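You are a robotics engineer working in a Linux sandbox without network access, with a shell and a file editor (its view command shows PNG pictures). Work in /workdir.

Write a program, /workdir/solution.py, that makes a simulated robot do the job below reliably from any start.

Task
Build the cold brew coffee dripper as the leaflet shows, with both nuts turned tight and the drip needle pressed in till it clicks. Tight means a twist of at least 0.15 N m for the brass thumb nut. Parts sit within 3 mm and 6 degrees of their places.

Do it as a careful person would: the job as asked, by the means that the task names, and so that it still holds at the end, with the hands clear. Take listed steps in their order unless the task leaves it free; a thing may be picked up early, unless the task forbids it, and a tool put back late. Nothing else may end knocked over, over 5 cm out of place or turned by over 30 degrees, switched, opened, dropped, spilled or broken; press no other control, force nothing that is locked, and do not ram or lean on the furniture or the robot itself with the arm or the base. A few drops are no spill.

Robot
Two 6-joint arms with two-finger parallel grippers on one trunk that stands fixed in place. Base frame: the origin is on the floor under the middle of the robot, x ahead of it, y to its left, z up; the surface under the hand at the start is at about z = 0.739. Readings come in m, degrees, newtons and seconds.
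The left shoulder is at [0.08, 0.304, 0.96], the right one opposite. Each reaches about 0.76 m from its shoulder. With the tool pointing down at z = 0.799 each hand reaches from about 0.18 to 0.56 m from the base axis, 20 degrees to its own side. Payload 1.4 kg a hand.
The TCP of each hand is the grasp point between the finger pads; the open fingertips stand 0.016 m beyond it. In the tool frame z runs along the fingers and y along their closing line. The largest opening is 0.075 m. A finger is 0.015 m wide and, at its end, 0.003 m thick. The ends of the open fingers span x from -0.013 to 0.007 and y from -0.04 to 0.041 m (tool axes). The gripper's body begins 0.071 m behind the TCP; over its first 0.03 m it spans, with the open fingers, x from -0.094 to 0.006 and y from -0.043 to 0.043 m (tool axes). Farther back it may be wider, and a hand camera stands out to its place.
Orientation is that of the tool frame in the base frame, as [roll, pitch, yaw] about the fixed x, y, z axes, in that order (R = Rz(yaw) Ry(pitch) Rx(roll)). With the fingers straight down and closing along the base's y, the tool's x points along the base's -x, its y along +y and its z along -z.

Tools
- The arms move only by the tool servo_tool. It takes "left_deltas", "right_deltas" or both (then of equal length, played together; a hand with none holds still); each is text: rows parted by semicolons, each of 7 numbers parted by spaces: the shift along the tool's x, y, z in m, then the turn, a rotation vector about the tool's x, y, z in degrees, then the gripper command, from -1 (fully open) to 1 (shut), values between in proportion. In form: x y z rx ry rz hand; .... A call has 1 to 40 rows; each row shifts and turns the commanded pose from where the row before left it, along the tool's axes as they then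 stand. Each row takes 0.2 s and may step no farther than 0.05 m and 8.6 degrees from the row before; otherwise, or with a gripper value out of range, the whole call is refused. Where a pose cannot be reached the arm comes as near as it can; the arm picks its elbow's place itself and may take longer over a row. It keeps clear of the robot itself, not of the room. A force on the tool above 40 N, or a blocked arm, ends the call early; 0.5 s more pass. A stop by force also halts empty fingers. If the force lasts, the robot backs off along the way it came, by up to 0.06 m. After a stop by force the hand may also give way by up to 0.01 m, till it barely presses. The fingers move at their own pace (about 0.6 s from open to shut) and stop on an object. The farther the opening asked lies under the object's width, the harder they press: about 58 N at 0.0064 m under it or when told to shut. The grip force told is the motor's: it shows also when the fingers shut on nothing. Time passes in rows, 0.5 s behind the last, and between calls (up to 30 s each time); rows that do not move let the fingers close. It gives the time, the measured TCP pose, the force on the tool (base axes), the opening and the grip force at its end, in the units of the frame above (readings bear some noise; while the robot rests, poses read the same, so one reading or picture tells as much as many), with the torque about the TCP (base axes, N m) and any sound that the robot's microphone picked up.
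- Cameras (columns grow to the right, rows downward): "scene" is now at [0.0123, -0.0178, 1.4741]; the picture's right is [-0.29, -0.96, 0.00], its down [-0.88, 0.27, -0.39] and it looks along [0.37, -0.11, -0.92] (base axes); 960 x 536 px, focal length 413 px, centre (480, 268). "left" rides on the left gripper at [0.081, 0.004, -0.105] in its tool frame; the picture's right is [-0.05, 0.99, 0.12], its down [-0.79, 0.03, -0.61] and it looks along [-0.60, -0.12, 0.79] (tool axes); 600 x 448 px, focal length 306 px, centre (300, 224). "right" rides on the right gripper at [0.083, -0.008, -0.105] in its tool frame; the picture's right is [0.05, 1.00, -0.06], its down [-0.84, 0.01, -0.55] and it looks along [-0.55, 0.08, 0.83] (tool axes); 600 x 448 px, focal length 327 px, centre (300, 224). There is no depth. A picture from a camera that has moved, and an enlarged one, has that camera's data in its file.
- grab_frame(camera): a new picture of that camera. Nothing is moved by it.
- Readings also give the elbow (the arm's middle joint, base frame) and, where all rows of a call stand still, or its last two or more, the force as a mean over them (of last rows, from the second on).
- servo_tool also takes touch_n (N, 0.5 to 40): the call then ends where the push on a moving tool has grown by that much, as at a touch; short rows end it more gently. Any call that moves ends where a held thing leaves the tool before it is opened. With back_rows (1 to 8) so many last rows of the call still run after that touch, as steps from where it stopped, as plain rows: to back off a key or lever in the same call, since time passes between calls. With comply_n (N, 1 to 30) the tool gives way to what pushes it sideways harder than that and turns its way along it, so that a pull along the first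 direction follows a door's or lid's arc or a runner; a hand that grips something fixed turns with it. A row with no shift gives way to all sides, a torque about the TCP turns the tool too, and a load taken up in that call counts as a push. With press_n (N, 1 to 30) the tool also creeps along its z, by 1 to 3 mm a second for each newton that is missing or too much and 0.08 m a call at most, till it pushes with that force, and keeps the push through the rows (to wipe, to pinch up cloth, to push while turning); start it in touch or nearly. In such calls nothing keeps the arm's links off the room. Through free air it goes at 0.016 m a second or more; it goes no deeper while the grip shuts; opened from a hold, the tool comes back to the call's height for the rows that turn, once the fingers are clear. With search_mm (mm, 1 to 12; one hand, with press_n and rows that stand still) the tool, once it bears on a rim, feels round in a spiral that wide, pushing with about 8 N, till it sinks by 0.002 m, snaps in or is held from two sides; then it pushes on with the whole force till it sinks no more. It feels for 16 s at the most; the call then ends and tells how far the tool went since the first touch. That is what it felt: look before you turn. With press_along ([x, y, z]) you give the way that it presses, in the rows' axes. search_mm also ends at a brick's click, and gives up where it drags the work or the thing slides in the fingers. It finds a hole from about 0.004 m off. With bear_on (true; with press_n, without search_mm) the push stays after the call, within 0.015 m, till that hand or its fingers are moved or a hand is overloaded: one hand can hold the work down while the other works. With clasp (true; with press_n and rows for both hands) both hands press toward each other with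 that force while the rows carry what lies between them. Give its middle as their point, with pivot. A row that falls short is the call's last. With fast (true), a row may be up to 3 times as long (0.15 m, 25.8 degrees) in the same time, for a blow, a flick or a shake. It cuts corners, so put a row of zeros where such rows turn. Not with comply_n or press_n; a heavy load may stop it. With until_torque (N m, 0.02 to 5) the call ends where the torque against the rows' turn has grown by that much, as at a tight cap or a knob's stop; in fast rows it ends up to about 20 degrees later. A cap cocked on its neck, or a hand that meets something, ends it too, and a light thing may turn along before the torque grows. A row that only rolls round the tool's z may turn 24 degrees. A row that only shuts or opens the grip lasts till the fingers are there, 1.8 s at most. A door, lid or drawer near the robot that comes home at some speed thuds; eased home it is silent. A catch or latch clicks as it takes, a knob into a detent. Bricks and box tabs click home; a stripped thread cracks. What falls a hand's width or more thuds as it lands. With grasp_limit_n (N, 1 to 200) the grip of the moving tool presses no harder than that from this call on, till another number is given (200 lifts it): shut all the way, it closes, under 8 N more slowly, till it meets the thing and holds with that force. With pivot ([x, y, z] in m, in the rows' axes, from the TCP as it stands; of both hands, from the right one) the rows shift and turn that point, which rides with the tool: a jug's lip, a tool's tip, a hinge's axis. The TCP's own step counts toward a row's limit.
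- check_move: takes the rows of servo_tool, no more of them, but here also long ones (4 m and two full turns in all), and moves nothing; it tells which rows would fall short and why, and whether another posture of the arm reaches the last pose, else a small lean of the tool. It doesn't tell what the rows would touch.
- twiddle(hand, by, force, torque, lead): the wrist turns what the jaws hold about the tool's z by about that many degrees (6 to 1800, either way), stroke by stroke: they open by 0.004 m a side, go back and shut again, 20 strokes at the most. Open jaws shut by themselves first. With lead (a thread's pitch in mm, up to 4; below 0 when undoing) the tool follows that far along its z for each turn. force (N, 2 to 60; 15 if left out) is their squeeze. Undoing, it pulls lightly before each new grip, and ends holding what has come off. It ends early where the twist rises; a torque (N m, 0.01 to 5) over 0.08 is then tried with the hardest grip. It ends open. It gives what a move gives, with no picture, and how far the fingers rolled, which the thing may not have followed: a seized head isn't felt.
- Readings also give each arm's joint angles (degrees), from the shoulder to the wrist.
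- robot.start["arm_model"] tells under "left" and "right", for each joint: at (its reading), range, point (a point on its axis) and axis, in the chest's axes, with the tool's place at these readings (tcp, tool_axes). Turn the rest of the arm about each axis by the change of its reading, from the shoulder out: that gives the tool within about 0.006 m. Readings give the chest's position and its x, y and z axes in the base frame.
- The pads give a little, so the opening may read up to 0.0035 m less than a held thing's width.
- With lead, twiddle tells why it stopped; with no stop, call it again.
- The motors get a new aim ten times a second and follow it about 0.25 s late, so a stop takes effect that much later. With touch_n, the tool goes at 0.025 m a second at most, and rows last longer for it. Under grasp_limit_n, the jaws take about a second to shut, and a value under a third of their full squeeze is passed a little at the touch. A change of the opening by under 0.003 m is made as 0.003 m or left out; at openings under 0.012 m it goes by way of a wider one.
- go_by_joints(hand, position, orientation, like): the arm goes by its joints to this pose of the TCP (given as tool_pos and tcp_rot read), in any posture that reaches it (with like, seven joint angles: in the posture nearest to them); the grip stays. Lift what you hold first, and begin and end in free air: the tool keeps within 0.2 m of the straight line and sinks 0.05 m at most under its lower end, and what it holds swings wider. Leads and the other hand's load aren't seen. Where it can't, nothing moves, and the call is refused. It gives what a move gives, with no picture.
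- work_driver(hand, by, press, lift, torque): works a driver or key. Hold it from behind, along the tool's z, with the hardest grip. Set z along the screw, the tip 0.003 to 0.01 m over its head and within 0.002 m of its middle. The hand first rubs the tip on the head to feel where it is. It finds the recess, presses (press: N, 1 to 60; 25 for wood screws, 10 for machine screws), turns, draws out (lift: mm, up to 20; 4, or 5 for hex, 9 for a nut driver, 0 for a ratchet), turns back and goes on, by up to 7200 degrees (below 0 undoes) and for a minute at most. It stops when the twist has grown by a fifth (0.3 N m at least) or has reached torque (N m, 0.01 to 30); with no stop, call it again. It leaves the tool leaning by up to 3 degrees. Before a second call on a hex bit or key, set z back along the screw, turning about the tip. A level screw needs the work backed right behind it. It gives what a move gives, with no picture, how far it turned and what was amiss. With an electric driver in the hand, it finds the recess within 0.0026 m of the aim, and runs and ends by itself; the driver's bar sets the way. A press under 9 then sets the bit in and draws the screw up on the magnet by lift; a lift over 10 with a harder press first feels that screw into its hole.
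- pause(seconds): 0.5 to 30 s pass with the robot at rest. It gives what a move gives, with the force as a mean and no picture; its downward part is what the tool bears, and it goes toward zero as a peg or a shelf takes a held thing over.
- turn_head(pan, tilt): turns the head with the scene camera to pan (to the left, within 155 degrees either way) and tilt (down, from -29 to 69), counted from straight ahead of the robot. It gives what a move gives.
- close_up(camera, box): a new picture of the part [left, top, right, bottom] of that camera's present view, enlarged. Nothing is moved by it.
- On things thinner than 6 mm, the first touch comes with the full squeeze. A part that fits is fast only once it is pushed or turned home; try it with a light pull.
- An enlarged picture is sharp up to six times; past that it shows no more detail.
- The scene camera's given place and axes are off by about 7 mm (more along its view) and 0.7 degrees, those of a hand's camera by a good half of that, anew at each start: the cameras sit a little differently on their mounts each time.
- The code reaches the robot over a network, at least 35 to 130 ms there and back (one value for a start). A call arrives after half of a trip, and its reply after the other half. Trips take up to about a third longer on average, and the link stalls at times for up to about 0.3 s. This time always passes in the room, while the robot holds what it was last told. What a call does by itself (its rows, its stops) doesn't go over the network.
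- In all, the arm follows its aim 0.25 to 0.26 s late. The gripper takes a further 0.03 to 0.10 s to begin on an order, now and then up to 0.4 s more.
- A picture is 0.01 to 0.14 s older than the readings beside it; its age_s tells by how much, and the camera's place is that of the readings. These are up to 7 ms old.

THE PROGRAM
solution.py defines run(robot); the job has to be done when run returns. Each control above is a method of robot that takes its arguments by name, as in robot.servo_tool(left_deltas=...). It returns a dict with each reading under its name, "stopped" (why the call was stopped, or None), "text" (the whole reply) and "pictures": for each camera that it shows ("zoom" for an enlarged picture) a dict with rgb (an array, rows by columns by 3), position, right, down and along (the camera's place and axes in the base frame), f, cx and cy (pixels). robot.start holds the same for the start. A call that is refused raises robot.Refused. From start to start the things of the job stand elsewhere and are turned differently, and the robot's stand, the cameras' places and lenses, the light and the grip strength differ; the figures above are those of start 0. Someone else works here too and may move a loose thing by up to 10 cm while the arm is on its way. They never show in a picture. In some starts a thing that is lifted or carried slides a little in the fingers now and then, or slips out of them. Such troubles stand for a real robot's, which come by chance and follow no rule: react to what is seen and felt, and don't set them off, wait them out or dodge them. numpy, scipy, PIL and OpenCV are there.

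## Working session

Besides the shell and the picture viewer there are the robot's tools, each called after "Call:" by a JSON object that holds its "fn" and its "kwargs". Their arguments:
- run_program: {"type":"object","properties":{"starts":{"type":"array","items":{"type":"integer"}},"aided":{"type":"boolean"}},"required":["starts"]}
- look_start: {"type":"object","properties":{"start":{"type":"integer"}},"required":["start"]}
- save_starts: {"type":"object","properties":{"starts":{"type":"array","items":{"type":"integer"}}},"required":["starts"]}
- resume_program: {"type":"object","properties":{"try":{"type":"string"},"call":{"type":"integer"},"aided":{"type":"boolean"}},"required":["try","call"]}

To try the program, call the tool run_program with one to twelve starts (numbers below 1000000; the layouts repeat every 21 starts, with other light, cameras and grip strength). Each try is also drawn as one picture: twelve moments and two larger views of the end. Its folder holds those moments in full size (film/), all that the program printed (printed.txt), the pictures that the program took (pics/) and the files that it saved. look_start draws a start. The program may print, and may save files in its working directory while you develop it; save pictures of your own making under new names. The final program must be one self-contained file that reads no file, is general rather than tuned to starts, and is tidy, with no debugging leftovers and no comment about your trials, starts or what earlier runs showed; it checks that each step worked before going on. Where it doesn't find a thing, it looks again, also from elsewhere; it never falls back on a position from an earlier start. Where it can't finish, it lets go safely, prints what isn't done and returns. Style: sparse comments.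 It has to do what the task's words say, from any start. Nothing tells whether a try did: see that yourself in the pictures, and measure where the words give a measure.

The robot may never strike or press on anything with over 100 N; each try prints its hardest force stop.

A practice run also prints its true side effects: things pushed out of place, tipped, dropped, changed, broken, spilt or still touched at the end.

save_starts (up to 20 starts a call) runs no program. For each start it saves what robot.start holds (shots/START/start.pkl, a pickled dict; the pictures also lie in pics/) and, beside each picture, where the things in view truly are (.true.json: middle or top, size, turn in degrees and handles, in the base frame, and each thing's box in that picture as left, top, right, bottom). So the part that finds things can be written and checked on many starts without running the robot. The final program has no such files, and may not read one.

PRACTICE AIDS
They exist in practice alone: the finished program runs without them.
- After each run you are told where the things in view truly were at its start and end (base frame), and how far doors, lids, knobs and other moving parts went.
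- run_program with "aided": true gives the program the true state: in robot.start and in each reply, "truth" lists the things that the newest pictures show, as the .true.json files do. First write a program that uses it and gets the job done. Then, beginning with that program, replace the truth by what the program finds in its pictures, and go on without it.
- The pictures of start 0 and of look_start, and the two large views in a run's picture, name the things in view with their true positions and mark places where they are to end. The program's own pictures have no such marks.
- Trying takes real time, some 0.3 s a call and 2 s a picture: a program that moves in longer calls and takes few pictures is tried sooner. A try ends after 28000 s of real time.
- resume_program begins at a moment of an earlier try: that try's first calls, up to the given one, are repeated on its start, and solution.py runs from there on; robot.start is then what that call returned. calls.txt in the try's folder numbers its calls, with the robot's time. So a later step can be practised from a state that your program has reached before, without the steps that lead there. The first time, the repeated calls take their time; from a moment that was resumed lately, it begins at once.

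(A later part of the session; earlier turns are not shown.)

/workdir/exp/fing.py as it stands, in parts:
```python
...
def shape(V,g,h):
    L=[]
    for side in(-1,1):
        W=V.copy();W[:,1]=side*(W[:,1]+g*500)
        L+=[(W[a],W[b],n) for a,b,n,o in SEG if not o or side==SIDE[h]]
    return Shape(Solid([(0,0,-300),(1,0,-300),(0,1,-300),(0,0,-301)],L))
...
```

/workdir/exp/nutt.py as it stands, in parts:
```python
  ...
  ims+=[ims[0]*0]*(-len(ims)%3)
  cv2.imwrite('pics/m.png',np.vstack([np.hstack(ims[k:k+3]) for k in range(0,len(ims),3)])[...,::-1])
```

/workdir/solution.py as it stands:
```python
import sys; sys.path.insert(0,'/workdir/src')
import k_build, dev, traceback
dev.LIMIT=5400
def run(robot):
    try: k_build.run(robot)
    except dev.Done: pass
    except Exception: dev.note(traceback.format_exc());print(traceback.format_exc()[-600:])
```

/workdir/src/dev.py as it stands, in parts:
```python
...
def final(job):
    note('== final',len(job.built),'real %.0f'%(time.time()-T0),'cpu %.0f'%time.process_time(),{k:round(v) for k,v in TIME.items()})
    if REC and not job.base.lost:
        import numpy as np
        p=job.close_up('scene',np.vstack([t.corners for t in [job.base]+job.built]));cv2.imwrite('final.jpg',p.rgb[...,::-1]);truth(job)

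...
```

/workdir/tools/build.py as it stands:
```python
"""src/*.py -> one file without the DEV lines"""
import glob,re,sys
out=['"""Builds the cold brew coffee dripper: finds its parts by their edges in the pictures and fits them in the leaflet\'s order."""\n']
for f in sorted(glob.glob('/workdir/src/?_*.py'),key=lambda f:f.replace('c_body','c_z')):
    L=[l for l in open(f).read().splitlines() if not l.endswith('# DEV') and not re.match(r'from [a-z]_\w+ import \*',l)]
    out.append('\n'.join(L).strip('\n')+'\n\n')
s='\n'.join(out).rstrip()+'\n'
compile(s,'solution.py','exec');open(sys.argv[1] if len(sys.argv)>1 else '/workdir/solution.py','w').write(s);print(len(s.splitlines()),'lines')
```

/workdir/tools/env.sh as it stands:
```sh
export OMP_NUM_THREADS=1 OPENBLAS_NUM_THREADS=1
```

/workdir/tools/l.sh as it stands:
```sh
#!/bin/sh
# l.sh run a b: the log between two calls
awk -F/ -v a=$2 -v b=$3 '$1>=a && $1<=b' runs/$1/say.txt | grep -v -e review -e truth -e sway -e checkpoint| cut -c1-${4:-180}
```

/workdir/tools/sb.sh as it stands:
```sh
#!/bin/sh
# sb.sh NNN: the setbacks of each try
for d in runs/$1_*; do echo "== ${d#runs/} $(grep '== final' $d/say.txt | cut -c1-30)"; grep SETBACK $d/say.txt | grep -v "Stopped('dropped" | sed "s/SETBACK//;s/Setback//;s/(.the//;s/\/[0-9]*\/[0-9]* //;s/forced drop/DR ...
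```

Call:
{"fn": "run_program", "kwargs": {"starts": [489,490,491,496,499,502,484,487,488,493,494,497], "aided": true}}

```text
start 489: the program ran to its end; ended at 1243 s after 702 calls; force stops 0; side effects: none; picture: runs/052_start489/film.png
truly, at the start (base frame, m): dripper base middle [0.502, 0.082, 0.761], turned 18.0 degrees; long post middle [0.589, 0.378, 0.836], turned -2.0 degrees; short post middle [0.586, 0.329, 0.815], turned -105.0 degrees; long post middle [0.593, 0.426, 0.836], turned 177.0 degrees; short post middle [0.582, 0.281, 0.815], turned 5.0 degrees; dripper shelf middle [0.447, -0.09, 0.763], turned -16.0 degrees; dripper shelf middle [0.435, -0.182, 0.768], turned -25.0 degrees; cork cup middle [0.271, 0.3, 0.764], turned -158.0 degrees; coffee beaker middle [0.41, 0.282, 0.792], turned 23.0 degrees; beaker funnel middle [0.196, -0.018, 0.76], turned 12.0 degrees; amber grounds glass middle [0.71, 0.478, 0.781], turned -52.0 degrees; steel filter middle [0.571, -0.125, 0.774], turned -152.0 degrees; shower dish middle [0.273, 0.444, 0.757], turned -29.0 degrees; blue water flask middle [0.365, 0.389, 0.788], turned 168.0 degrees; flask lid middle [0.316, 0.154, 0.756], turned 84.0 degrees; brass thumb nut middle [0.293, -0.044, 0.756], turned -75.0 degrees
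truly, at the end (base frame, m): dripper base middle [0.502, 0.082, 0.761], turned 18.0 degrees; long post middle [0.429, 0.058, 0.843], turned -74.0 degrees; short post middle [0.574, 0.105, 0.958], turned -166.0 degrees; long post middle [0.574, 0.105, 0.843], turned 105.0 degrees; short post middle [0.43, 0.058, 0.958], turned -76.0 degrees; dripper shelf middle [0.502, 0.082, 0.99], turned 18.0 degrees; dripper shelf middle [0.502, 0.082, 0.906], turned 18.0 degrees; cork cup middle [0.502, 0.083, 0.777], turned -155.0 degrees; coffee beaker middle [0.502, 0.083, 0.809], turned 0.0 degrees; beaker funnel middle [0.502, 0.084, 0.858], turned 94.0 degrees; amber grounds glass middle [0.502, 0.082, 0.915], turned -94.0 degrees; steel filter middle [0.501, 0.082, 0.912], turned -130.0 degrees; shower dish middle [0.501, 0.082, 0.951], turned -57.0 degrees; blue water flask middle [0.502, 0.082, 1.013], turned 110.0 degrees; flask lid middle [0.502, 0.082, 1.055], turned 120.0 degrees; brass thumb nut middle [0.43, 0.058, 1.004], turned -49.0 degrees
The dripper is built.

start 490: the program ran to its end; ended at 1432 s after 836 calls; force stops 0; side effects: none; picture: runs/052_start490/film.png
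truly, at the start (base frame, m): dripper base middle [0.503, 0.043, 0.753], turned 120.0 degrees; long post middle [0.596, 0.278, 0.821], turned -27.0 degrees; short post middle [0.595, 0.225, 0.802], turned -19.0 degrees; long post middle [0.611, 0.32, 0.821], turned -27.0 degrees; short post middle [0.568, 0.195, 0.802], turned 71.0 degrees; dripper shelf middle [0.521, -0.164, 0.761], turned -170.0 degrees; dripper shelf middle [0.507, -0.266, 0.761], turned 43.0 degrees; cork cup middle [0.427, 0.297, 0.756], turned 7.0 degrees; coffee beaker middle [0.371, 0.473, 0.782], turned -4.0 degrees; beaker funnel middle [0.407, 0.217, 0.752], turned 175.0 degrees; amber grounds glass middle [0.33, 0.128, 0.771], turned 165.0 degrees; steel filter middle [0.642, -0.108, 0.765], turned 42.0 degrees; shower dish middle [0.483, -0.384, 0.75], turned -148.0 degrees; blue water flask middle [0.255, 0.34, 0.778], turned 82.0 degrees; flask lid middle [0.604, 0.46, 0.749], turned -125.0 degrees; brass thumb nut middle [0.343, -0.007, 0.749], turned 37.0 degrees
truly, at the end (base frame, m): dripper base middle [0.503, 0.043, 0.753], turned 120.0 degrees; long post middle [0.468, 0.103, 0.828], turned -63.0 degrees; short post middle [0.468, 0.103, 0.933], turned -64.0 degrees; long post middle [0.538, -0.016, 0.828], turned -61.0 degrees; short post middle [0.538, -0.016, 0.933], turned 26.0 degrees; dripper shelf middle [0.503, 0.044, 0.961], turned 120.0 degrees; dripper shelf middle [0.503, 0.043, 0.885], turned 120.0 degrees; cork cup middle [0.503, 0.042, 0.768], turned -38.0 degrees; coffee beaker middle [0.504, 0.042, 0.797], turned -64.0 degrees; beaker funnel middle [0.503, 0.042, 0.841], turned 158.0 degrees; amber grounds glass middle [0.503, 0.043, 0.893], turned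 -179.0 degrees; steel filter middle [0.503, 0.043, 0.89], turned 63.0 degrees; shower dish middle [0.503, 0.042, 0.926], turned -111.0 degrees; blue water flask middle [0.503, 0.043, 0.982], turned 47.0 degrees; flask lid middle [0.502, 0.043, 1.021], turned 140.0 degrees; brass thumb nut middle [0.538, -0.016, 0.974], turned -168.0 degrees
The dripper is built.

start 491: the program ran to its end; ended at 1016 s after 608 calls; force stops 0; side effects: none; picture: runs/052_start491/film.png
truly, at the start (base frame, m): dripper base middle [0.345, 0.289, 0.757], turned 2.0 degrees; long post middle [0.565, 0.423, 0.833], turned -98.0 degrees; short post middle [0.566, 0.373, 0.812], turned -79.0 degrees; long post middle [0.565, 0.472, 0.833], turned -8.0 degrees; short post middle [0.566, 0.324, 0.812], turned -100.0 degrees; dripper shelf middle [0.332, 0.026, 0.758], turned 5.0 degrees; dripper shelf middle [0.334, -0.084, 0.764], turned -5.0 degrees; cork cup middle [0.566, 0.238, 0.761], turned 109.0 degrees; coffee beaker middle [0.529, 0.168, 0.789], turned -148.0 degrees; beaker funnel middle [0.495, 0.586, 0.756], turned -107.0 degrees; amber grounds glass middle [0.448, 0.46, 0.777], turned 2.0 degrees; steel filter middle [0.301, 0.396, 0.77], turned -53.0 degrees; shower dish middle [0.64, 0.589, 0.753], turned -153.0 degrees; blue water flask middle [0.6, -0.222, 0.785], turned 40.0 degrees; flask lid middle [0.588, 0.053, 0.752], turned 135.0 degrees; brass thumb nut middle [0.512, -0.064, 0.752], turned -74.0 degrees
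truly, at the end (base frame, m): dripper base middle [0.345, 0.289, 0.757], turned 2.0 degrees; long post middle [0.268, 0.286, 0.84], turned -179.0 degrees; short post middle [0.268, 0.286, 0.958], turned -92.0 degrees; long post middle [0.422, 0.292, 0.84], turned 0.0 degrees; short post middle [0.422, 0.292, 0.958], turned -92.0 degrees; dripper shelf middle [0.345, 0.289, 0.99], turned 2.0 degrees; dripper shelf middle [0.345, 0.289, 0.904], turned 2.0 degrees; cork cup middle [0.345, 0.289, 0.773], turned 9.0 degrees; coffee beaker middle [0.344, 0.289, 0.806], turned -135.0 degrees; beaker funnel middle [0.343, 0.289, 0.855], turned -128.0 degrees; amber grounds glass middle [0.345, 0.289, 0.913], turned -23.0 degrees; steel filter middle [0.345, 0.289, 0.91], turned -78.0 degrees; shower dish middle [0.345, 0.288, 0.95], turned 177.0 degrees; blue water flask middle [0.345, 0.289, 1.013], turned 97.0 degrees; flask lid middle [0.345, 0.289, 1.056], turned 158.0 degrees; brass thumb nut middle [0.268, 0.286, 1.004], turned 134.0 degrees
The dripper is built.

start 496: the program ran to its end; ended at 1045 s after 622 calls; force stops 0; side effects: none; picture: runs/052_start496/film.png
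truly, at the start (base frame, m): dripper base middle [0.343, 0.011, 0.754], turned -166.0 degrees; long post middle [0.594, 0.275, 0.822], turned 70.0 degrees; short post middle [0.578, 0.234, 0.803], turned -100.0 degrees; long post middle [0.609, 0.316, 0.822], turned -102.0 degrees; short post middle [0.563, 0.193, 0.803], turned -107.0 degrees; dripper shelf middle [0.498, -0.173, 0.762], turned 18.0 degrees; dripper shelf middle [0.513, -0.275, 0.76], turned 0.0 degrees; cork cup middle [0.411, -0.341, 0.757], turned 167.0 degrees; coffee beaker middle [0.492, 0.483, 0.783], turned 6.0 degrees; beaker funnel middle [0.355, 0.3, 0.753], turned 179.0 degrees; amber grounds glass middle [0.689, 0.436, 0.772], turned 39.0 degrees; steel filter middle [0.314, 0.209, 0.766], turned 77.0 degrees; shower dish middle [0.64, -0.038, 0.75], turned 69.0 degrees; blue water flask middle [0.786, 0.307, 0.779], turned -76.0 degrees; flask lid middle [0.484, 0.39, 0.75], turned -108.0 degrees; brass thumb nut middle [0.537, 0.106, 0.75], turned -44.0 degrees
truly, at the end (base frame, m): dripper base middle [0.343, 0.011, 0.754], turned -166.0 degrees; long post middle [0.276, -0.005, 0.828], turned 12.0 degrees; short post middle [0.276, -0.006, 0.933], turned -170.0 degrees; long post middle [0.409, 0.027, 0.828], turned -169.0 degrees; dripper shelf middle [0.343, 0.011, 0.885], turned 14.0 degrees; dripper shelf middle [0.343, 0.011, 0.962], turned 14.0 degrees; cork cup middle [0.343, 0.011, 0.769], turned -139.0 degrees; coffee beaker middle [0.343, 0.012, 0.798], turned -63.0 degrees; beaker funnel middle [0.343, 0.012, 0.842], turned 133.0 degrees; amber grounds glass middle [0.343, 0.01, 0.893], turned -18.0 degrees; steel filter middle [0.343, 0.01, 0.891], turned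 81.0 degrees; shower dish middle [0.343, 0.011, 0.926], turned 93.0 degrees; blue water flask middle [0.343, 0.011, 0.982], turned -133.0 degrees; flask lid middle [0.343, 0.011, 1.021], turned -166.0 degrees; brass thumb nut middle [0.41, 0.028, 0.974], turned -167.0 degrees; brass thumb nut middle [0.276, -0.006, 0.974], turned 122.0 degrees
The dripper is built.

start 499: the program ran to its end; ended at 1203 s after 676 calls; force stops 0; side effects: none; picture: runs/052_start499/film.png
truly, at the start (base frame, m): dripper base middle [0.405, -0.024, 0.748], turned 155.0 degrees; long post middle [0.609, 0.183, 0.82], turned -73.0 degrees; short post middle [0.62, 0.137, 0.8], turned 92.0 degrees; long post middle [0.598, 0.229, 0.82], turned 98.0 degrees; short post middle [0.63, 0.092, 0.8], turned 2.0 degrees; dripper shelf middle [0.548, -0.179, 0.757], turned -32.0 degrees; dripper shelf middle [0.529, -0.289, 0.757], turned 158.0 degrees; cork cup middle [0.781, 0.274, 0.751], turned 63.0 degrees; coffee beaker middle [0.342, 0.188, 0.778], turned 29.0 degrees; beaker funnel middle [0.605, -0.054, 0.747], turned -137.0 degrees; amber grounds glass middle [0.468, 0.299, 0.767], turned -154.0 degrees; steel filter middle [0.34, -0.151, 0.76], turned 123.0 degrees; shower dish middle [0.415, -0.38, 0.744], turned -81.0 degrees; blue water flask middle [0.291, 0.306, 0.774], turned 162.0 degrees; flask lid middle [0.486, 0.2, 0.743], turned -138.0 degrees; brass thumb nut middle [0.619, -0.42, 0.743], turned -142.0 degrees
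truly, at the end (base frame, m): dripper base middle [0.405, -0.024, 0.748], turned 155.0 degrees; long post middle [0.339, 0.008, 0.827], turned 152.0 degrees; short post middle [0.471, -0.055, 0.939], turned 60.0 degrees; long post middle [0.471, -0.055, 0.827], turned 64.0 degrees; short post middle [0.339, 0.008, 0.939], turned -30.0 degrees; dripper shelf middle [0.405, -0.024, 0.969], turned -26.0 degrees; dripper shelf middle [0.405, -0.024, 0.888], turned 154.0 degrees; cork cup middle [0.405, -0.025, 0.763], turned -99.0 degrees; coffee beaker middle [0.405, -0.025, 0.794], turned 8.0 degrees; beaker funnel middle [0.406, -0.025, 0.841], turned -122.0 degrees; amber grounds glass middle [0.405, -0.024, 0.896], turned 163.0 degrees; steel filter middle [0.405, -0.024, 0.894], turned 133.0 degrees; shower dish middle [0.405, -0.025, 0.931], turned -30.0 degrees; blue water flask middle [0.406, -0.024, 0.991], turned 177.0 degrees; flask lid middle [0.406, -0.023, 1.032], turned -168.0 degrees; brass thumb nut middle [0.471, -0.055, 0.982], turned -81.0 degrees
The dripper is built.

start 502: the program ran to its end; ended at 1167 s after 650 calls; force stops 0; side effects: none; picture: runs/052_start502/film.png
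truly, at the start (base frame, m): dripper base middle [0.438, 0.12, 0.761], turned -100.0 degrees; long post middle [0.597, 0.384, 0.827], turned -3.0 degrees; short post middle [0.585, 0.348, 0.809], turned -88.0 degrees; long post middle [0.593, 0.427, 0.827], turned 104.0 degrees; short post middle [0.605, 0.299, 0.809], turned -95.0 degrees; dripper shelf middle [0.52, -0.058, 0.771], turned -17.0 degrees; dripper shelf middle [0.492, -0.158, 0.771], turned -158.0 degrees; cork cup middle [0.32, 0.188, 0.764], turned 74.0 degrees; coffee beaker middle [0.237, 0.333, 0.789], turned -140.0 degrees; beaker funnel middle [0.473, 0.268, 0.76], turned -87.0 degrees; amber grounds glass middle [0.377, -0.287, 0.779], turned -120.0 degrees; steel filter middle [0.632, 0.176, 0.772], turned -162.0 degrees; shower dish middle [0.303, 0.51, 0.758], turned 114.0 degrees; blue water flask middle [0.399, 0.448, 0.785], turned -12.0 degrees; flask lid middle [0.644, -0.07, 0.757], turned -18.0 degrees; brass thumb nut middle [0.578, 0.082, 0.757], turned 127.0 degrees
truly, at the end (base frame, m): dripper base middle [0.438, 0.12, 0.761], turned -100.0 degrees; long post middle [0.449, 0.187, 0.834], turned -13.0 degrees; short post middle [0.427, 0.055, 0.936], turned -104.0 degrees; long post middle [0.427, 0.055, 0.834], turned 79.0 degrees; short post middle [0.45, 0.187, 0.936], turned -104.0 degrees; dripper shelf middle [0.438, 0.121, 0.963], turned -100.0 degrees; dripper shelf middle [0.438, 0.121, 0.889], turned -100.0 degrees; cork cup middle [0.438, 0.12, 0.775], turned 55.0 degrees; coffee beaker middle [0.439, 0.12, 0.804], turned -147.0 degrees; beaker funnel middle [0.438, 0.12, 0.847], turned -107.0 degrees; amber grounds glass middle [0.438, 0.12, 0.897],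 turned -77.0 degrees; steel filter middle [0.438, 0.12, 0.895], turned -167.0 degrees; shower dish middle [0.438, 0.12, 0.929], turned 59.0 degrees; blue water flask middle [0.438, 0.121, 0.983], turned -61.0 degrees; flask lid middle [0.439, 0.121, 1.021], turned -21.0 degrees; brass thumb nut middle [0.45, 0.187, 0.976], turned 98.0 degrees
The dripper is built.

start 484: the program ran to its end; ended at 1193 s after 725 calls; force stops 0; side effects: none; picture: runs/052_start484/film.png
truly, at the start (base frame, m): dripper base middle [0.463, 0.078, 0.753], turned 164.0 degrees; long post middle [0.596, 0.345, 0.829], turned -78.0 degrees; short post middle [0.612, 0.298, 0.808], turned 109.0 degrees; long post middle [0.581, 0.392, 0.829], turned 108.0 degrees; short post middle [0.628, 0.251, 0.808], turned 115.0 degrees; dripper shelf middle [0.505, -0.082, 0.76], turned -150.0 degrees; dripper shelf middle [0.519, -0.203, 0.76], turned 10.0 degrees; cork cup middle [0.269, 0.161, 0.756], turned -71.0 degrees; coffee beaker middle [0.305, 0.465, 0.785], turned -115.0 degrees; beaker funnel middle [0.712, 0.317, 0.751], turned 13.0 degrees; amber grounds glass middle [0.495, -0.337, 0.773], turned -175.0 degrees; steel filter middle [0.454, 0.473, 0.766], turned 118.0 degrees; shower dish middle [0.468, 0.352, 0.748], turned 116.0 degrees; blue water flask middle [0.687, 0.524, 0.78], turned 147.0 degrees; flask lid middle [0.367, -0.221, 0.747], turned 78.0 degrees; brass thumb nut middle [0.668, -0.08, 0.747], turned -7.0 degrees
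truly, at the end (base frame, m): dripper base middle [0.463, 0.078, 0.753], turned 164.0 degrees; long post middle [0.388, 0.1, 0.836], turned -109.0 degrees; short post middle [0.537, 0.057, 0.954], turned 70.0 degrees; long post middle [0.537, 0.057, 0.836], turned 73.0 degrees; short post middle [0.388, 0.1, 0.954], turned 70.0 degrees; dripper shelf middle [0.462, 0.078, 0.987], turned 164.0 degrees; dripper shelf middle [0.462, 0.078, 0.9], turned -16.0 degrees; cork cup middle [0.463, 0.077, 0.769], turned -37.0 degrees; coffee beaker middle [0.463, 0.076, 0.802], turned -176.0 degrees; beaker funnel middle [0.463, 0.076, 0.851], turned -34.0 degrees; amber grounds glass middle [0.462, 0.078, 0.91], turned -127.0 degrees; steel filter middle [0.462, 0.078, 0.907], turned 66.0 degrees; shower dish middle [0.462, 0.079, 0.947], turned 79.0 degrees; blue water flask middle [0.462, 0.079, 1.01], turned 97.0 degrees; flask lid middle [0.462, 0.079, 1.053], turned 109.0 degrees; brass thumb nut middle [0.388, 0.1, 1.001], turned -61.0 degrees
The dripper is built.

start 487: the program ran to its end; ended at 1072 s after 654 calls; force stops 0; side effects: none; picture: runs/052_start487/film.png
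truly, at the start (base frame, m): dripper base middle [0.427, -0.089, 0.761], turned -152.0 degrees; long post middle [0.607, 0.18, 0.828], turned -3.0 degrees; short post middle [0.609, 0.137, 0.81], turned 92.0 degrees; long post middle [0.605, 0.224, 0.828], turned 92.0 degrees; short post middle [0.611, 0.093, 0.81], turned 103.0 degrees; dripper shelf middle [0.577, -0.223, 0.769], turned 176.0 degrees; dripper shelf middle [0.602, -0.329, 0.769], turned -17.0 degrees; cork cup middle [0.413, 0.379, 0.764], turned 114.0 degrees; coffee beaker middle [0.597, 0.378, 0.789], turned -179.0 degrees; beaker funnel middle [0.399, 0.055, 0.76], turned 62.0 degrees; amber grounds glass middle [0.252, 0.335, 0.779], turned -116.0 degrees; steel filter middle [0.406, 0.141, 0.773], turned -161.0 degrees; shower dish middle [0.341, -0.506, 0.757], turned 48.0 degrees; blue water flask middle [0.505, -0.42, 0.785], turned 75.0 degrees; flask lid middle [0.294, 0.026, 0.756], turned 46.0 degrees; brass thumb nut middle [0.444, -0.266, 0.756], turned -155.0 degrees
truly, at the end (base frame, m): dripper base middle [0.427, -0.089, 0.761], turned -152.0 degrees; long post middle [0.488, -0.057, 0.835], turned -64.0 degrees; short post middle [0.366, -0.122, 0.94], turned 24.0 degrees; long post middle [0.366, -0.122, 0.835], turned 26.0 degrees; short post middle [0.488, -0.057, 0.94], turned 24.0 degrees; dripper shelf middle [0.427, -0.089, 0.892], turned -152.0 degrees; dripper shelf middle [0.427, -0.089, 0.969], turned 28.0 degrees; cork cup middle [0.427, -0.09, 0.775], turned 54.0 degrees; coffee beaker middle [0.428, -0.09, 0.804], turned 125.0 degrees; beaker funnel middle [0.428, -0.09, 0.848], turned 45.0 degrees; amber grounds glass middle [0.427, -0.09, 0.9], turned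 111.0 degrees; steel filter middle [0.427, -0.09, 0.898], turned 177.0 degrees; shower dish middle [0.427, -0.09, 0.933], turned 106.0 degrees; blue water flask middle [0.426, -0.089, 0.989], turned 119.0 degrees; flask lid middle [0.427, -0.088, 1.028], turned 5.0 degrees; brass thumb nut middle [0.488, -0.057, 0.981], turned 64.0 degrees
The dripper is built.

start 488: the program ran to its end; ended at 1224 s after 725 calls; force stops 1, the hardest at 51 N; side effects: none; picture: runs/052_start488/film.png
truly, at the start (base frame, m): dripper base middle [0.447, -0.061, 0.755], turned -99.0 degrees; long post middle [0.633, 0.191, 0.821], turned 95.0 degrees; short post middle [0.642, 0.149, 0.803], turned 112.0 degrees; long post middle [0.624, 0.233, 0.821], turned -165.0 degrees; short post middle [0.652, 0.107, 0.803], turned 14.0 degrees; dripper shelf middle [0.567, -0.21, 0.763], turned 162.0 degrees; dripper shelf middle [0.562, -0.324, 0.763], turned -175.0 degrees; cork cup middle [0.254, -0.321, 0.758], turned 163.0 degrees; coffee beaker middle [0.527, 0.156, 0.783], turned 31.0 degrees; beaker funnel middle [0.579, 0.013, 0.754], turned 150.0 degrees; amber grounds glass middle [0.613, -0.052, 0.773], turned 19.0 degrees; steel filter middle [0.381, 0.279, 0.767], turned -72.0 degrees; shower dish middle [0.395, 0.357, 0.752], turned 37.0 degrees; blue water flask middle [0.512, 0.285, 0.779], turned -147.0 degrees; flask lid middle [0.305, 0.119, 0.751], turned 91.0 degrees; brass thumb nut middle [0.402, -0.457, 0.751], turned -91.0 degrees
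truly, at the end (base frame, m): dripper base middle [0.447, -0.061, 0.755], turned -99.0 degrees; long post middle [0.458, 0.005, 0.828], turned 78.0 degrees; short post middle [0.436, -0.128, 0.931], turned 166.0 degrees; long post middle [0.436, -0.128, 0.828], turned 169.0 degrees; short post middle [0.458, 0.006, 0.931], turned -14.0 degrees; dripper shelf middle [0.447, -0.061, 0.959], turned -99.0 degrees; dripper shelf middle [0.447, -0.061, 0.884], turned -99.0 degrees; cork cup middle [0.448, -0.062, 0.769], turned -100.0 degrees; coffee beaker middle [0.448, -0.062, 0.798], turned 5.0 degrees; beaker funnel middle [0.449, -0.063, 0.841], turned 136.0 degrees; amber grounds glass middle [0.447, -0.061, 0.892], turned -17.0 degrees; steel filter middle [0.446, -0.062, 0.889], turned -113.0 degrees; shower dish middle [0.447, -0.061, 0.924], turned -16.0 degrees; blue water flask middle [0.447, -0.06, 0.979], turned 171.0 degrees; flask lid middle [0.447, -0.061, 1.017], turned 63.0 degrees; brass thumb nut middle [0.436, -0.128, 0.971], turned -102.0 degrees
The dripper is built.

start 493: the program ran to its end; ended at 1200 s after 733 calls; force stops 0; side effects: none; picture: runs/052_start493/film.png
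truly, at the start (base frame, m): dripper base middle [0.499, 0.187, 0.762], turned -100.0 degrees; long post middle [0.521, 0.414, 0.828], turned 0.0 degrees; short post middle [0.524, 0.371, 0.809], turned -75.0 degrees; long post middle [0.518, 0.456, 0.828], turned -94.0 degrees; short post middle [0.527, 0.328, 0.809], turned -89.0 degrees; dripper shelf middle [0.474, 0.042, 0.771], turned -155.0 degrees; dripper shelf middle [0.495, -0.088, 0.771], turned -12.0 degrees; cork cup middle [0.426, 0.514, 0.765], turned 32.0 degrees; coffee beaker middle [0.309, 0.403, 0.789], turned -149.0 degrees; beaker funnel middle [0.632, 0.194, 0.761], turned 25.0 degrees; amber grounds glass middle [0.332, 0.174, 0.779], turned 13.0 degrees; steel filter middle [0.744, -0.163, 0.773], turned -123.0 degrees; shower dish middle [0.55, 0.64, 0.758], turned -176.0 degrees; blue water flask middle [0.634, 0.295, 0.786], turned -126.0 degrees; flask lid middle [0.671, 0.0, 0.757], turned 40.0 degrees; brass thumb nut middle [0.659, -0.102, 0.757], turned -60.0 degrees
truly, at the end (base frame, m): dripper base middle [0.499, 0.187, 0.762], turned -100.0 degrees; long post middle [0.511, 0.253, 0.834], turned -13.0 degrees; short post middle [0.487, 0.121, 0.936], turned -14.0 degrees; long post middle [0.487, 0.121, 0.834], turned 167.0 degrees; short post middle [0.511, 0.253, 0.936], turned -105.0 degrees; dripper shelf middle [0.499, 0.187, 0.89], turned 80.0 degrees; dripper shelf middle [0.499, 0.187, 0.964], turned -100.0 degrees; cork cup middle [0.499, 0.186, 0.776], turned -23.0 degrees; coffee beaker middle [0.499, 0.186, 0.804], turned 174.0 degrees; beaker funnel middle [0.498, 0.185, 0.847], turned -25.0 degrees; amber grounds glass middle [0.499, 0.187, 0.898],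 turned 22.0 degrees; steel filter middle [0.498, 0.187, 0.895], turned -61.0 degrees; shower dish middle [0.498, 0.187, 0.93], turned 140.0 degrees; blue water flask middle [0.499, 0.187, 0.984], turned -125.0 degrees; flask lid middle [0.499, 0.186, 1.022], turned 95.0 degrees; brass thumb nut middle [0.511, 0.253, 0.976], turned 141.0 degrees
The dripper is built.

start 494: the program ran to its end; ended at 1068 s after 602 calls; force stops 0; side effects: none; picture: runs/052_start494/film.png
truly, at the start (base frame, m): dripper base middle [0.347, -0.034, 0.748], turned -42.0 degrees; long post middle [0.558, 0.13, 0.82], turned 107.0 degrees; short post middle [0.572, 0.084, 0.8], turned -84.0 degrees; long post middle [0.545, 0.175, 0.82], turned -66.0 degrees; short post middle [0.585, 0.039, 0.8], turned 12.0 degrees; dripper shelf middle [0.444, -0.22, 0.757], turned 20.0 degrees; dripper shelf middle [0.435, -0.345, 0.757], turned 16.0 degrees; cork cup middle [0.372, 0.188, 0.751], turned 174.0 degrees; coffee beaker middle [0.3, 0.194, 0.778], turned -69.0 degrees; beaker funnel middle [0.371, 0.351, 0.746], turned -131.0 degrees; amber grounds glass middle [0.565, -0.153, 0.767], turned -80.0 degrees; steel filter middle [0.73, -0.386, 0.76], turned -129.0 degrees; shower dish middle [0.576, 0.368, 0.744], turned -93.0 degrees; blue water flask middle [0.52, -0.011, 0.774], turned -118.0 degrees; flask lid middle [0.587, -0.441, 0.743], turned -104.0 degrees; brass thumb nut middle [0.578, -0.234, 0.743], turned -79.0 degrees
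truly, at the end (base frame, m): dripper base middle [0.347, -0.034, 0.748], turned -43.0 degrees; long post middle [0.293, 0.016, 0.828], turned 45.0 degrees; short post middle [0.402, -0.084, 0.94], turned -137.0 degrees; long post middle [0.402, -0.084, 0.828], turned -44.0 degrees; short post middle [0.293, 0.016, 0.94], turned -47.0 degrees; dripper shelf middle [0.347, -0.034, 0.971], turned -43.0 degrees; dripper shelf middle [0.347, -0.034, 0.889], turned -43.0 degrees; cork cup middle [0.348, -0.034, 0.763], turned 144.0 degrees; coffee beaker middle [0.347, -0.034, 0.795], turned -78.0 degrees; beaker funnel middle [0.347, -0.033, 0.842], turned 170.0 degrees; amber grounds glass middle [0.347, -0.035, 0.897], turned -55.0 degrees; steel filter middle [0.346, -0.035, 0.895], turned -80.0 degrees; shower dish middle [0.346, -0.034, 0.933], turned -151.0 degrees; blue water flask middle [0.347, -0.034, 0.993], turned -133.0 degrees; flask lid middle [0.347, -0.034, 1.034], turned -46.0 degrees; brass thumb nut middle [0.293, 0.016, 0.984], turned -78.0 degrees
The dripper is built.

start 497: the program ran to its end; ended at 1087 s after 617 calls; force stops 0; side effects: none; picture: runs/052_start497/film.png
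truly, at the start (base frame, m): dripper base middle [0.251, 0.052, 0.75], turned 41.0 degrees; long post middle [0.57, 0.303, 0.822], turned 64.0 degrees; short post middle [0.553, 0.259, 0.802], turned -14.0 degrees; long post middle [0.587, 0.347, 0.822], turned 165.0 degrees; short post middle [0.537, 0.215, 0.802], turned 69.0 degrees; dripper shelf middle [0.459, -0.161, 0.751], turned -4.0 degrees; dripper shelf middle [0.47, -0.243, 0.757], turned -5.0 degrees; cork cup middle [0.289, 0.242, 0.753], turned -169.0 degrees; coffee beaker middle [0.771, 0.388, 0.78], turned -89.0 degrees; beaker funnel middle [0.475, 0.49, 0.749], turned -15.0 degrees; amber grounds glass middle [0.282, 0.389, 0.769], turned -111.0 degrees; steel filter middle [0.478, 0.313, 0.762], turned -23.0 degrees; shower dish middle [0.456, 0.123, 0.746], turned -169.0 degrees; blue water flask middle [0.293, -0.239, 0.776], turned -40.0 degrees; flask lid middle [0.401, -0.423, 0.745], turned 77.0 degrees; brass thumb nut middle [0.228, -0.177, 0.745], turned -85.0 degrees
truly, at the end (base frame, m): dripper base middle [0.251, 0.052, 0.75], turned 41.0 degrees; long post middle [0.196, 0.004, 0.83], turned -50.0 degrees; long post middle [0.306, 0.101, 0.83], turned 128.0 degrees; short post middle [0.196, 0.004, 0.942], turned -53.0 degrees; dripper shelf middle [0.251, 0.052, 0.972], turned 41.0 degrees; dripper shelf middle [0.251, 0.052, 0.89], turned 41.0 degrees; cork cup middle [0.251, 0.051, 0.765], turned 167.0 degrees; coffee beaker middle [0.252, 0.051, 0.797], turned -161.0 degrees; beaker funnel middle [0.251, 0.051, 0.844], turned -92.0 degrees; amber grounds glass middle [0.251, 0.052, 0.899], turned 177.0 degrees; steel filter middle [0.251, 0.052, 0.897], turned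 -78.0 degrees; shower dish middle [0.251, 0.052, 0.935], turned 163.0 degrees; blue water flask middle [0.251, 0.052, 0.994], turned -40.0 degrees; flask lid middle [0.25, 0.053, 1.036], turned 158.0 degrees; brass thumb nut middle [0.307, 0.101, 0.986], turned 177.0 degrees; brass thumb nut middle [0.196, 0.004, 0.986], turned -84.0 degrees
The dripper is built.
```

```bash
cd /workdir && tools/sb.sh 052 | cut -c1-170 | head -90; ls runs/052_start488 | grep -v ov_ | tr '\n' ' '
```

```text
== 052_start484 724/1193/2343 == final 17 real

== 052_start487 653/1072/2077 == final 17 real
180 shelf shifted|359 shelf shifted|
== 052_start488 724/1224/2402 == final 17 real
32 cup gone|189 shelf shifted|351 Stoppedstopped in row 3 left hand: the f|357 short shifted|407 Stoppedstopped in row 7 right hand: the |
== 052_start489 701/1243/2599 == final 17 real
187 amber has been moved|
== 052_start490 835/1432/2728 == final 17 real
378 Stoppedstopped in row 5 right hand: the |708 Stoppedstopped in row 6 left hand: the h|731 lid gone|755 lid gone|779 lid gone|
== 052_start491 607/1016/1903 == final 17 real

== 052_start493 732/1200/2230 == final 17 real
32 cup gone|
== 052_start494 601/1068/2143 == final 17 real
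56 beaker gone|
== 052_start496 621/1044/1939 == final 17 real
168 shelf shifted|
== 052_start497 616/1087/2040 == final 17 real

== 052_start499 675/1202/2293 == final 17 real
184 long shifted|206 long shifted|
== 052_start502 649/1167/2375 == final 17 real
32 cup gone|
calls.txt film film.png final.jpg log.pkl ov pics printed.txt say.txt solution.py state_120.pkl state_149.pkl state_178.pkl state_210.pkl state_280.pkl state_29.pkl state_307.pkl state_334.pkl state_371.pkl state_396.pkl state_444.pkl state_540.pkl state_638.pkl state_66.pkl state_667.pkl state_700.pkl state_97.pkl 
```

```bash
cd /workdir && . tools/env.sh && python - <<'EOF'
import cv2,glob,numpy as np
ims=[]
for f in sorted(glob.glob('runs/052_*/final.jpg')):
    im=cv2.imread(f);h,w=im.shape[:2];im=im[:,w//2-h*2//3:w//2+h*2//3];im=cv2.resize(im,(400,300),interpolation=cv2.INTER_AREA)
    cv2.putText(im,f[14:17],(5,20),0,.7,(0,0,255),2);ims.append(im)
cv2.imwrite('pics/m.png',np.vstack([np.hstack(ims[k:k+4]) for k in range(0,12,4)]))
EOF
```

```text
(no output)
```

View /workdir/pics/m.png

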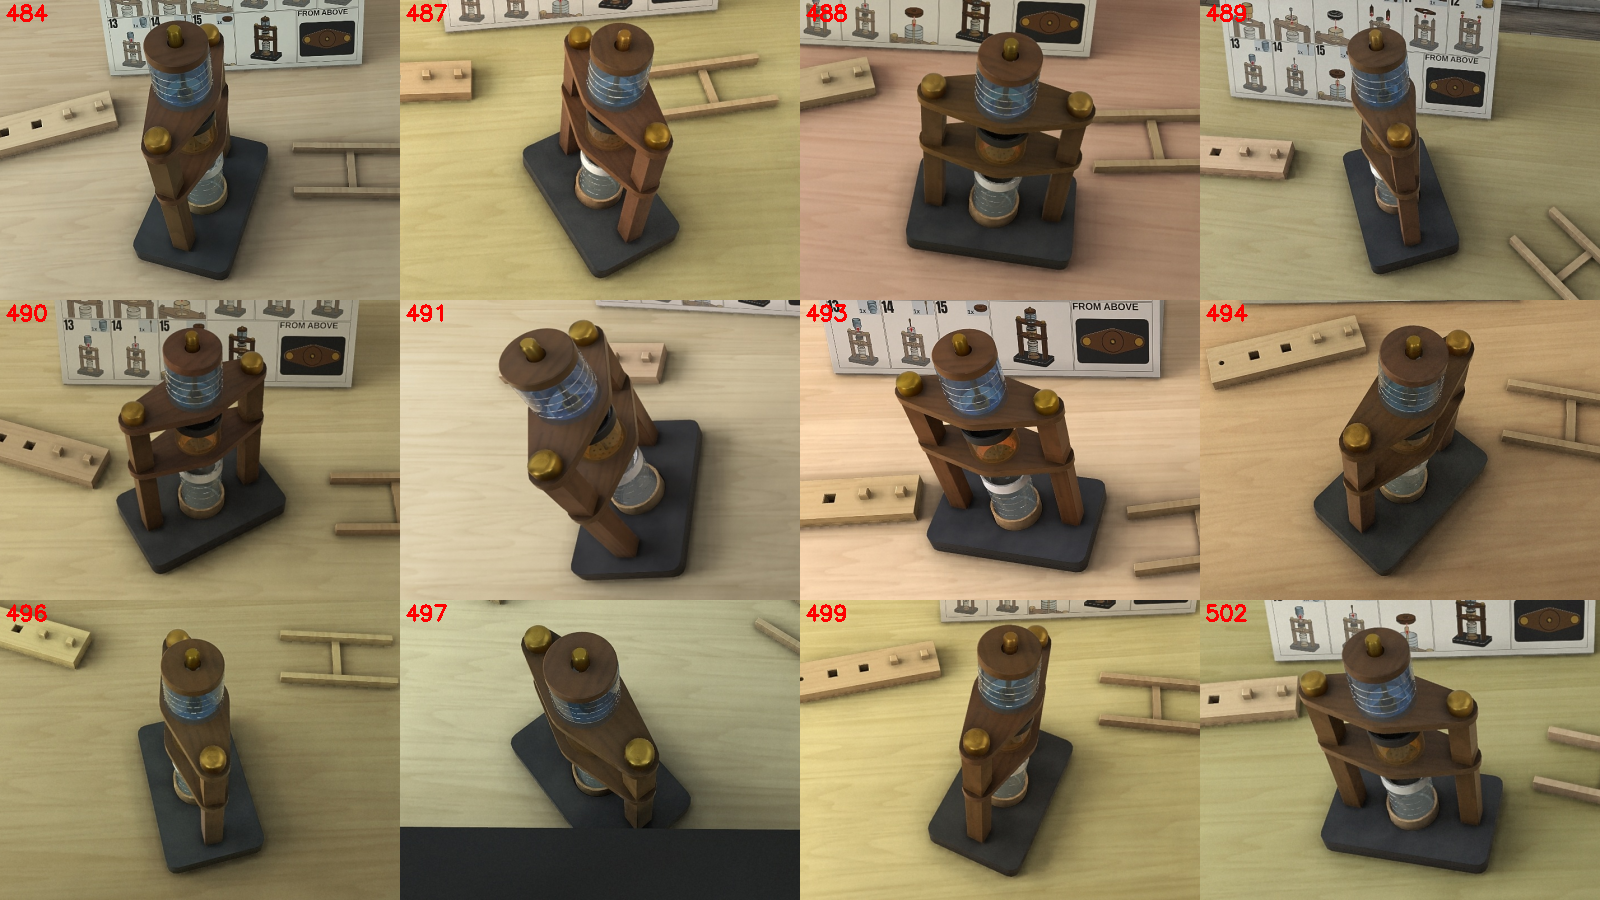

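```bash
cd /workdir && tools/l.sh 052_start488 334 372 170 | grep -v truth | head -50; echo; tools/l.sh 052_start490 700 800 170 | grep -E "SETBACK|find lid|sight#[0-9]* lid |plan|STOP" | head -40
```

```text
334/493/716     sight#115 amber,shelf,long,long,funnel,base 0.77 0.62/804 0.75/1175 z2 3 d [0.19 -0.26 0.28]
334/493/717     sight#116 dish 0.83 0.72/344 0.81/133 z2 4 d [0.13 0.45 0.29]
334/493/717   seated True [0.09 0.48 0.24] 0.276
334/493/717 plan short 5.14 left [-6. 67. 47. 38. -41. -51.] lean 48 48 home
337/499/723     sight#117 short 0.80 0.79/310 0.84/319 z2 2 d [0.04 0.77 -0.28]
341/502/726     sight#118 short 0.76 0.70/317 0.84/319 z2 2 d [-0.16 -0.65 0.28]
342/505/728    settle [1.21 -0.65 0.35] 0.145 [0. 0. 0. 0. 0. 0.]
343/507/729    settle [-2.08 -0.28 -1.34] 0.398 [0.01 -0.26 0.54 -0.22 0.06 -0.05]
344/509/731    settle [1.24 -0.75 1.54] 0.34 [-0.06 0.02 -0.18 0.06 0.28 -0.16]
345/510/732  gap 19.7 20.6 [-1.74 0.92 -0.01]
348/512/738     sight#119 rack 0.00 0.27/45 0.81/180 z2 1 d [-2.22 -0.9 2.33]
348/512/738   rack lifted 4.73 -9.96 [-1.6 -0.29 2.86 -0.99 0.23 0.29]
349/514/742 STOP stopped in row 3 (left hand): the force on the tool passed its limit at 51 N (the readings are from after the 
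351/515/745 SETBACK Stopped('stopped in row 3 (left hand): the force on the tool passed its limit at 51 N (the readings are from after the stop); the commanded pose is no
354/518/750 leaving short 3.6 True
357/527/768     sight#120 long,dish,shelf,long,funnel,base 0.76 0.71/423 0.78/173 z2 10 d [1.05 1.74 0.04]
357/527/768     sight#121 short 0.67 0.72 0.79/158 0.00/0 z2 8 d [-7.77 1.3 3.55]
357/527/768 SETBACK Setback('the short has shifted in the fingers')
360/531/773 leaving short 6.1 True
362/533/776     sight#122 long,dish,shelf,long,funnel,base 0.76 0.73/379 z2 7 d [-0.6 -1.03 0.84]
362/533/776     sight#123 short 0.79 0.83/185 z2 2 d [0.08 -0.13 -0.04]
365/536/781     sight#124 long,dish,shelf,long,funnel,base 0.79 0.76/403 z2 3 d [0.19 -0.18 -0.16]
365/536/782     sight#125 short 0.77 0.80/181 z2 2 d [0.04 0.02 -0.02]
365/536/782   lined up [-0.89 0.3 15.54] 0.161
366/538/786   down 9.5 [-0.69 -0.26 8.3 ] [0.6 -0.7 2.8]
367/540/791   down 2.5 [-0.84 0.18 1.22] [0.1 0. 2.6]
368/541/796   down -1.5 [1.71 -0.51 0.45] [1.7 -4.4 4.9]
371/545/803     sight#126 long,dish,shelf,long,funnel,base 0.51 0.49 0.35 0.41 0.86/10 z2 0 d [-0.24 -0.34 -0.23]
371/545/803     sight#127 short 0.61 0.59 0.56 0.63/215 z2 1 d [0.09 0.14 0.37]
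371/545/803   seated True [0.04 0.06 0.13] 0.0755
371/545/803 plan short 2.7 left [-23. 64. 51. 28. 24. 28.] lean 43 43 home

706/1239/2526 STOP stopped in row 6 (left hand): the held thing left the tool; the commanded pose is now the measured one
708/1241/2527 SETBACK Stopped('stopped in row 6 (left hand): the held thing left the tool; the commanded pose is now the measured one')
719/1248/2537 find lid 0.83 (0.47 0.52 0.76) [624. 390.] 0.74 (0.37 0.74 0.71) [640. 402.] 0.45 (0.49 0.23 0.17) [552. 194.] 0.44 (0.49 0.08 0.39) [572. 190.]
721/1252/2542 find lid 1.03 (0.68 0.55 0.80) [620. 390.] 0.78 (0.53 0.29 0.93) [636. 378.] 0.76 (0.41 0.73 0.68) [636. 402.] 0.62 (0.42 0.73 0.36) [604. 402.]
728/1266/2553 plan lid inf
731/1278/2569     sight#212 lid 0.27 0.24 0.27 0.22/156 0.33/165 z2 4 d [1.25 -1.12 1.2 ]
731/1278/2569 SETBACK Astray('the lid is no longer where it was')
742/1285/2579 find lid 0.83 (0.46 0.57 0.74) [624. 394.] 0.56 (0.50 0.10 0.54) [612. 374.] 0.43 (0.42 0.09 0.48) [572. 190.] 0.42 (0.42 0.18 0.32) [552. 194.]
744/1289/2582 find lid 0.86 (0.82 0.21 0.48) [620. 398.]
746/1294/2585 find lid
748/1298/2588 find lid
750/1302/2592 find lid 1.04 (0.68 0.49 0.70) [620. 394.] 0.83 (0.50 0.70 0.64) [640. 402.] 0.82 (0.55 0.32 0.86) [636. 382.] 0.66 (0.44 0.59 0.41) [600. 398.]
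752/1306/2596 plan lid 9.98 left [3. 70. 47. 47. 34. 62.] lean 37 37 home
755/1311/2600     sight#216 lid 0.29 0.32 0.37 0.37/198 0.53/146 z2 7 d [2.82 2.51 7.6 ]
755/1311/2600 SETBACK Astray('the lid is no longer where it was')
766/1318/2610 find lid 0.82 (0.45 0.58 0.75) [624. 394.] 0.75 (0.41 0.42 0.81) [636. 378.] 0.53 (0.46 0.11 0.55) [612. 374.] 0.48 (0.49 0.17 0.31) [552. 194.]
768/1323/2614 find lid 1.02 (0.66 0.65 0.79) [616. 394.] 0.85 (0.57 0.34 0.88) [632. 382.] 0.79 (0.45 0.83 0.66) [632. 406.] 0.67 (0.42 0.64 0.46) [596. 394.]
770/1325/2616     sight#218 lid 0.61 0.58 0.55 0.63/214 z2 0 d [0.13 0.11 -0.09]
776/1339/2628 plan lid 10.5 left [3. 69. 48. 46. 34. 62.] lean 37 37 home
779/1344/2632     sight#222 lid 0.27 0.33 0.36 0.40/194 0.48/139 z2 6 d [4.93 1.98 8.15]
779/1344/2632 SETBACK Astray('the lid is no longer where it was')
790/1352/2642 find lid 0.84 (0.48 0.56 0.77) [624. 394.] 0.75 (0.43 0.39 0.83) [636. 378.] 0.47 (0.49 0.09 0.44) [572. 190.] 0.44 (0.45 0.22 0.26) [552. 194.]
792/1356/2645 find lid 1.00 (0.64 0.60 0.78) [616. 390.] 0.95 (0.59 0.62 0.83) [632. 402.] 0.82 (0.46 0.51 0.92) [632. 378.] 0.66 (0.34 0.69 0.62) [648. 390.]
794/1359/2648 find lid
796/1362/2650 find lid
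798/1368/2655 find lid
```

```bash
cd /workdir && . tools/env.sh && python tools/build.py && wc solution.py && python -c "import solution; print('ok')" && grep -n -E "DEV|dev\.|note\(|open\(|pickle|print\(" solution.py; python -m pyflakes solution.py 2>&1 | head; head -30 solution.py; grep -n "#" solution.py | cut -c1-170
```

```text
2763 lines
  2763  16121 133681 solution.py
ok
2760:        print('The dripper is built.')
2762:        print(f'Stopped, as {setback}. Not done:', ', '.join(step.kind for step in STEPS[len(job.built):]))
python3.13: No module named pyflakes
"""Builds the cold brew coffee dripper: finds its parts by their edges in the pictures and fits them in the leaflet's order."""

from collections import namedtuple
from contextlib import contextmanager, suppress
from copy import copy
from functools import cached_property, lru_cache, partial
from itertools import combinations, islice, product

import cv2
import numpy as np
from scipy.spatial import ConvexHull

UP = np.array([0.0, 0.0, 1.0])
DEG = np.pi / 180
MM = 0.001


# ---------------------------------------------------------------- geometry

def unit(v):
    return v / (np.linalg.norm(v, axis=-1, keepdims=True) + 1e-12)


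def norm(v):
    return float(np.linalg.norm(v))


def rot(vec):
    return cv2.Rodrigues(np.asarray(vec, float))[0]

18:# ---------------------------------------------------------------- geometry
111:# ---------------------------------------------------------------- kinematics
177:# ---------------------------------------------------------------- shapes
460:# ---------------------------------------------------------------- the robot's own body
465:# Sections of a finger in mm: z, x of its back edge, y of its inner and of its outer face.
536:# ---------------------------------------------------------------- fitting shapes to pictures
755:# ---------------------------------------------------------------- what is believed about the robot and the things
1114:# ---------------------------------------------------------------- finding things
1119:# Brightness, redness and blueness, as logarithms, and how far they stray.
1133:# The share of the table's departure from its usual colour that is due to light and camera.
1135:# Where parts are stored, and how many mm their foot is over the table there.
1467:# ---------------------------------------------------------------- planning
1469:# Width of each part where it is held, and the heights over its foot that suit the fingertips, in mm.
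1476:# The leaflet's steps, in mm: the part, its place along the base, the height of its foot over the base's foot, how far
1477:# over that it first passes another part, where the snug fit begins, and the earlier steps whose parts take it.
1617:# The tool's pose at the part, the part's pose, the open hand's pose clear of it, the width that is held, the opening,
1618:# the lift that frees the part, and whether this is where the part belongs.
1676:# ---------------------------------------------------------------- moving
1830:# ---------------------------------------------------------------- looking
1985:# ---------------------------------------------------------------- choosing what to move where
2255:# ---------------------------------------------------------------- building
2259:# How far a part may sit off in the fingers: across the pads, along the closing line and along its own axis.
```

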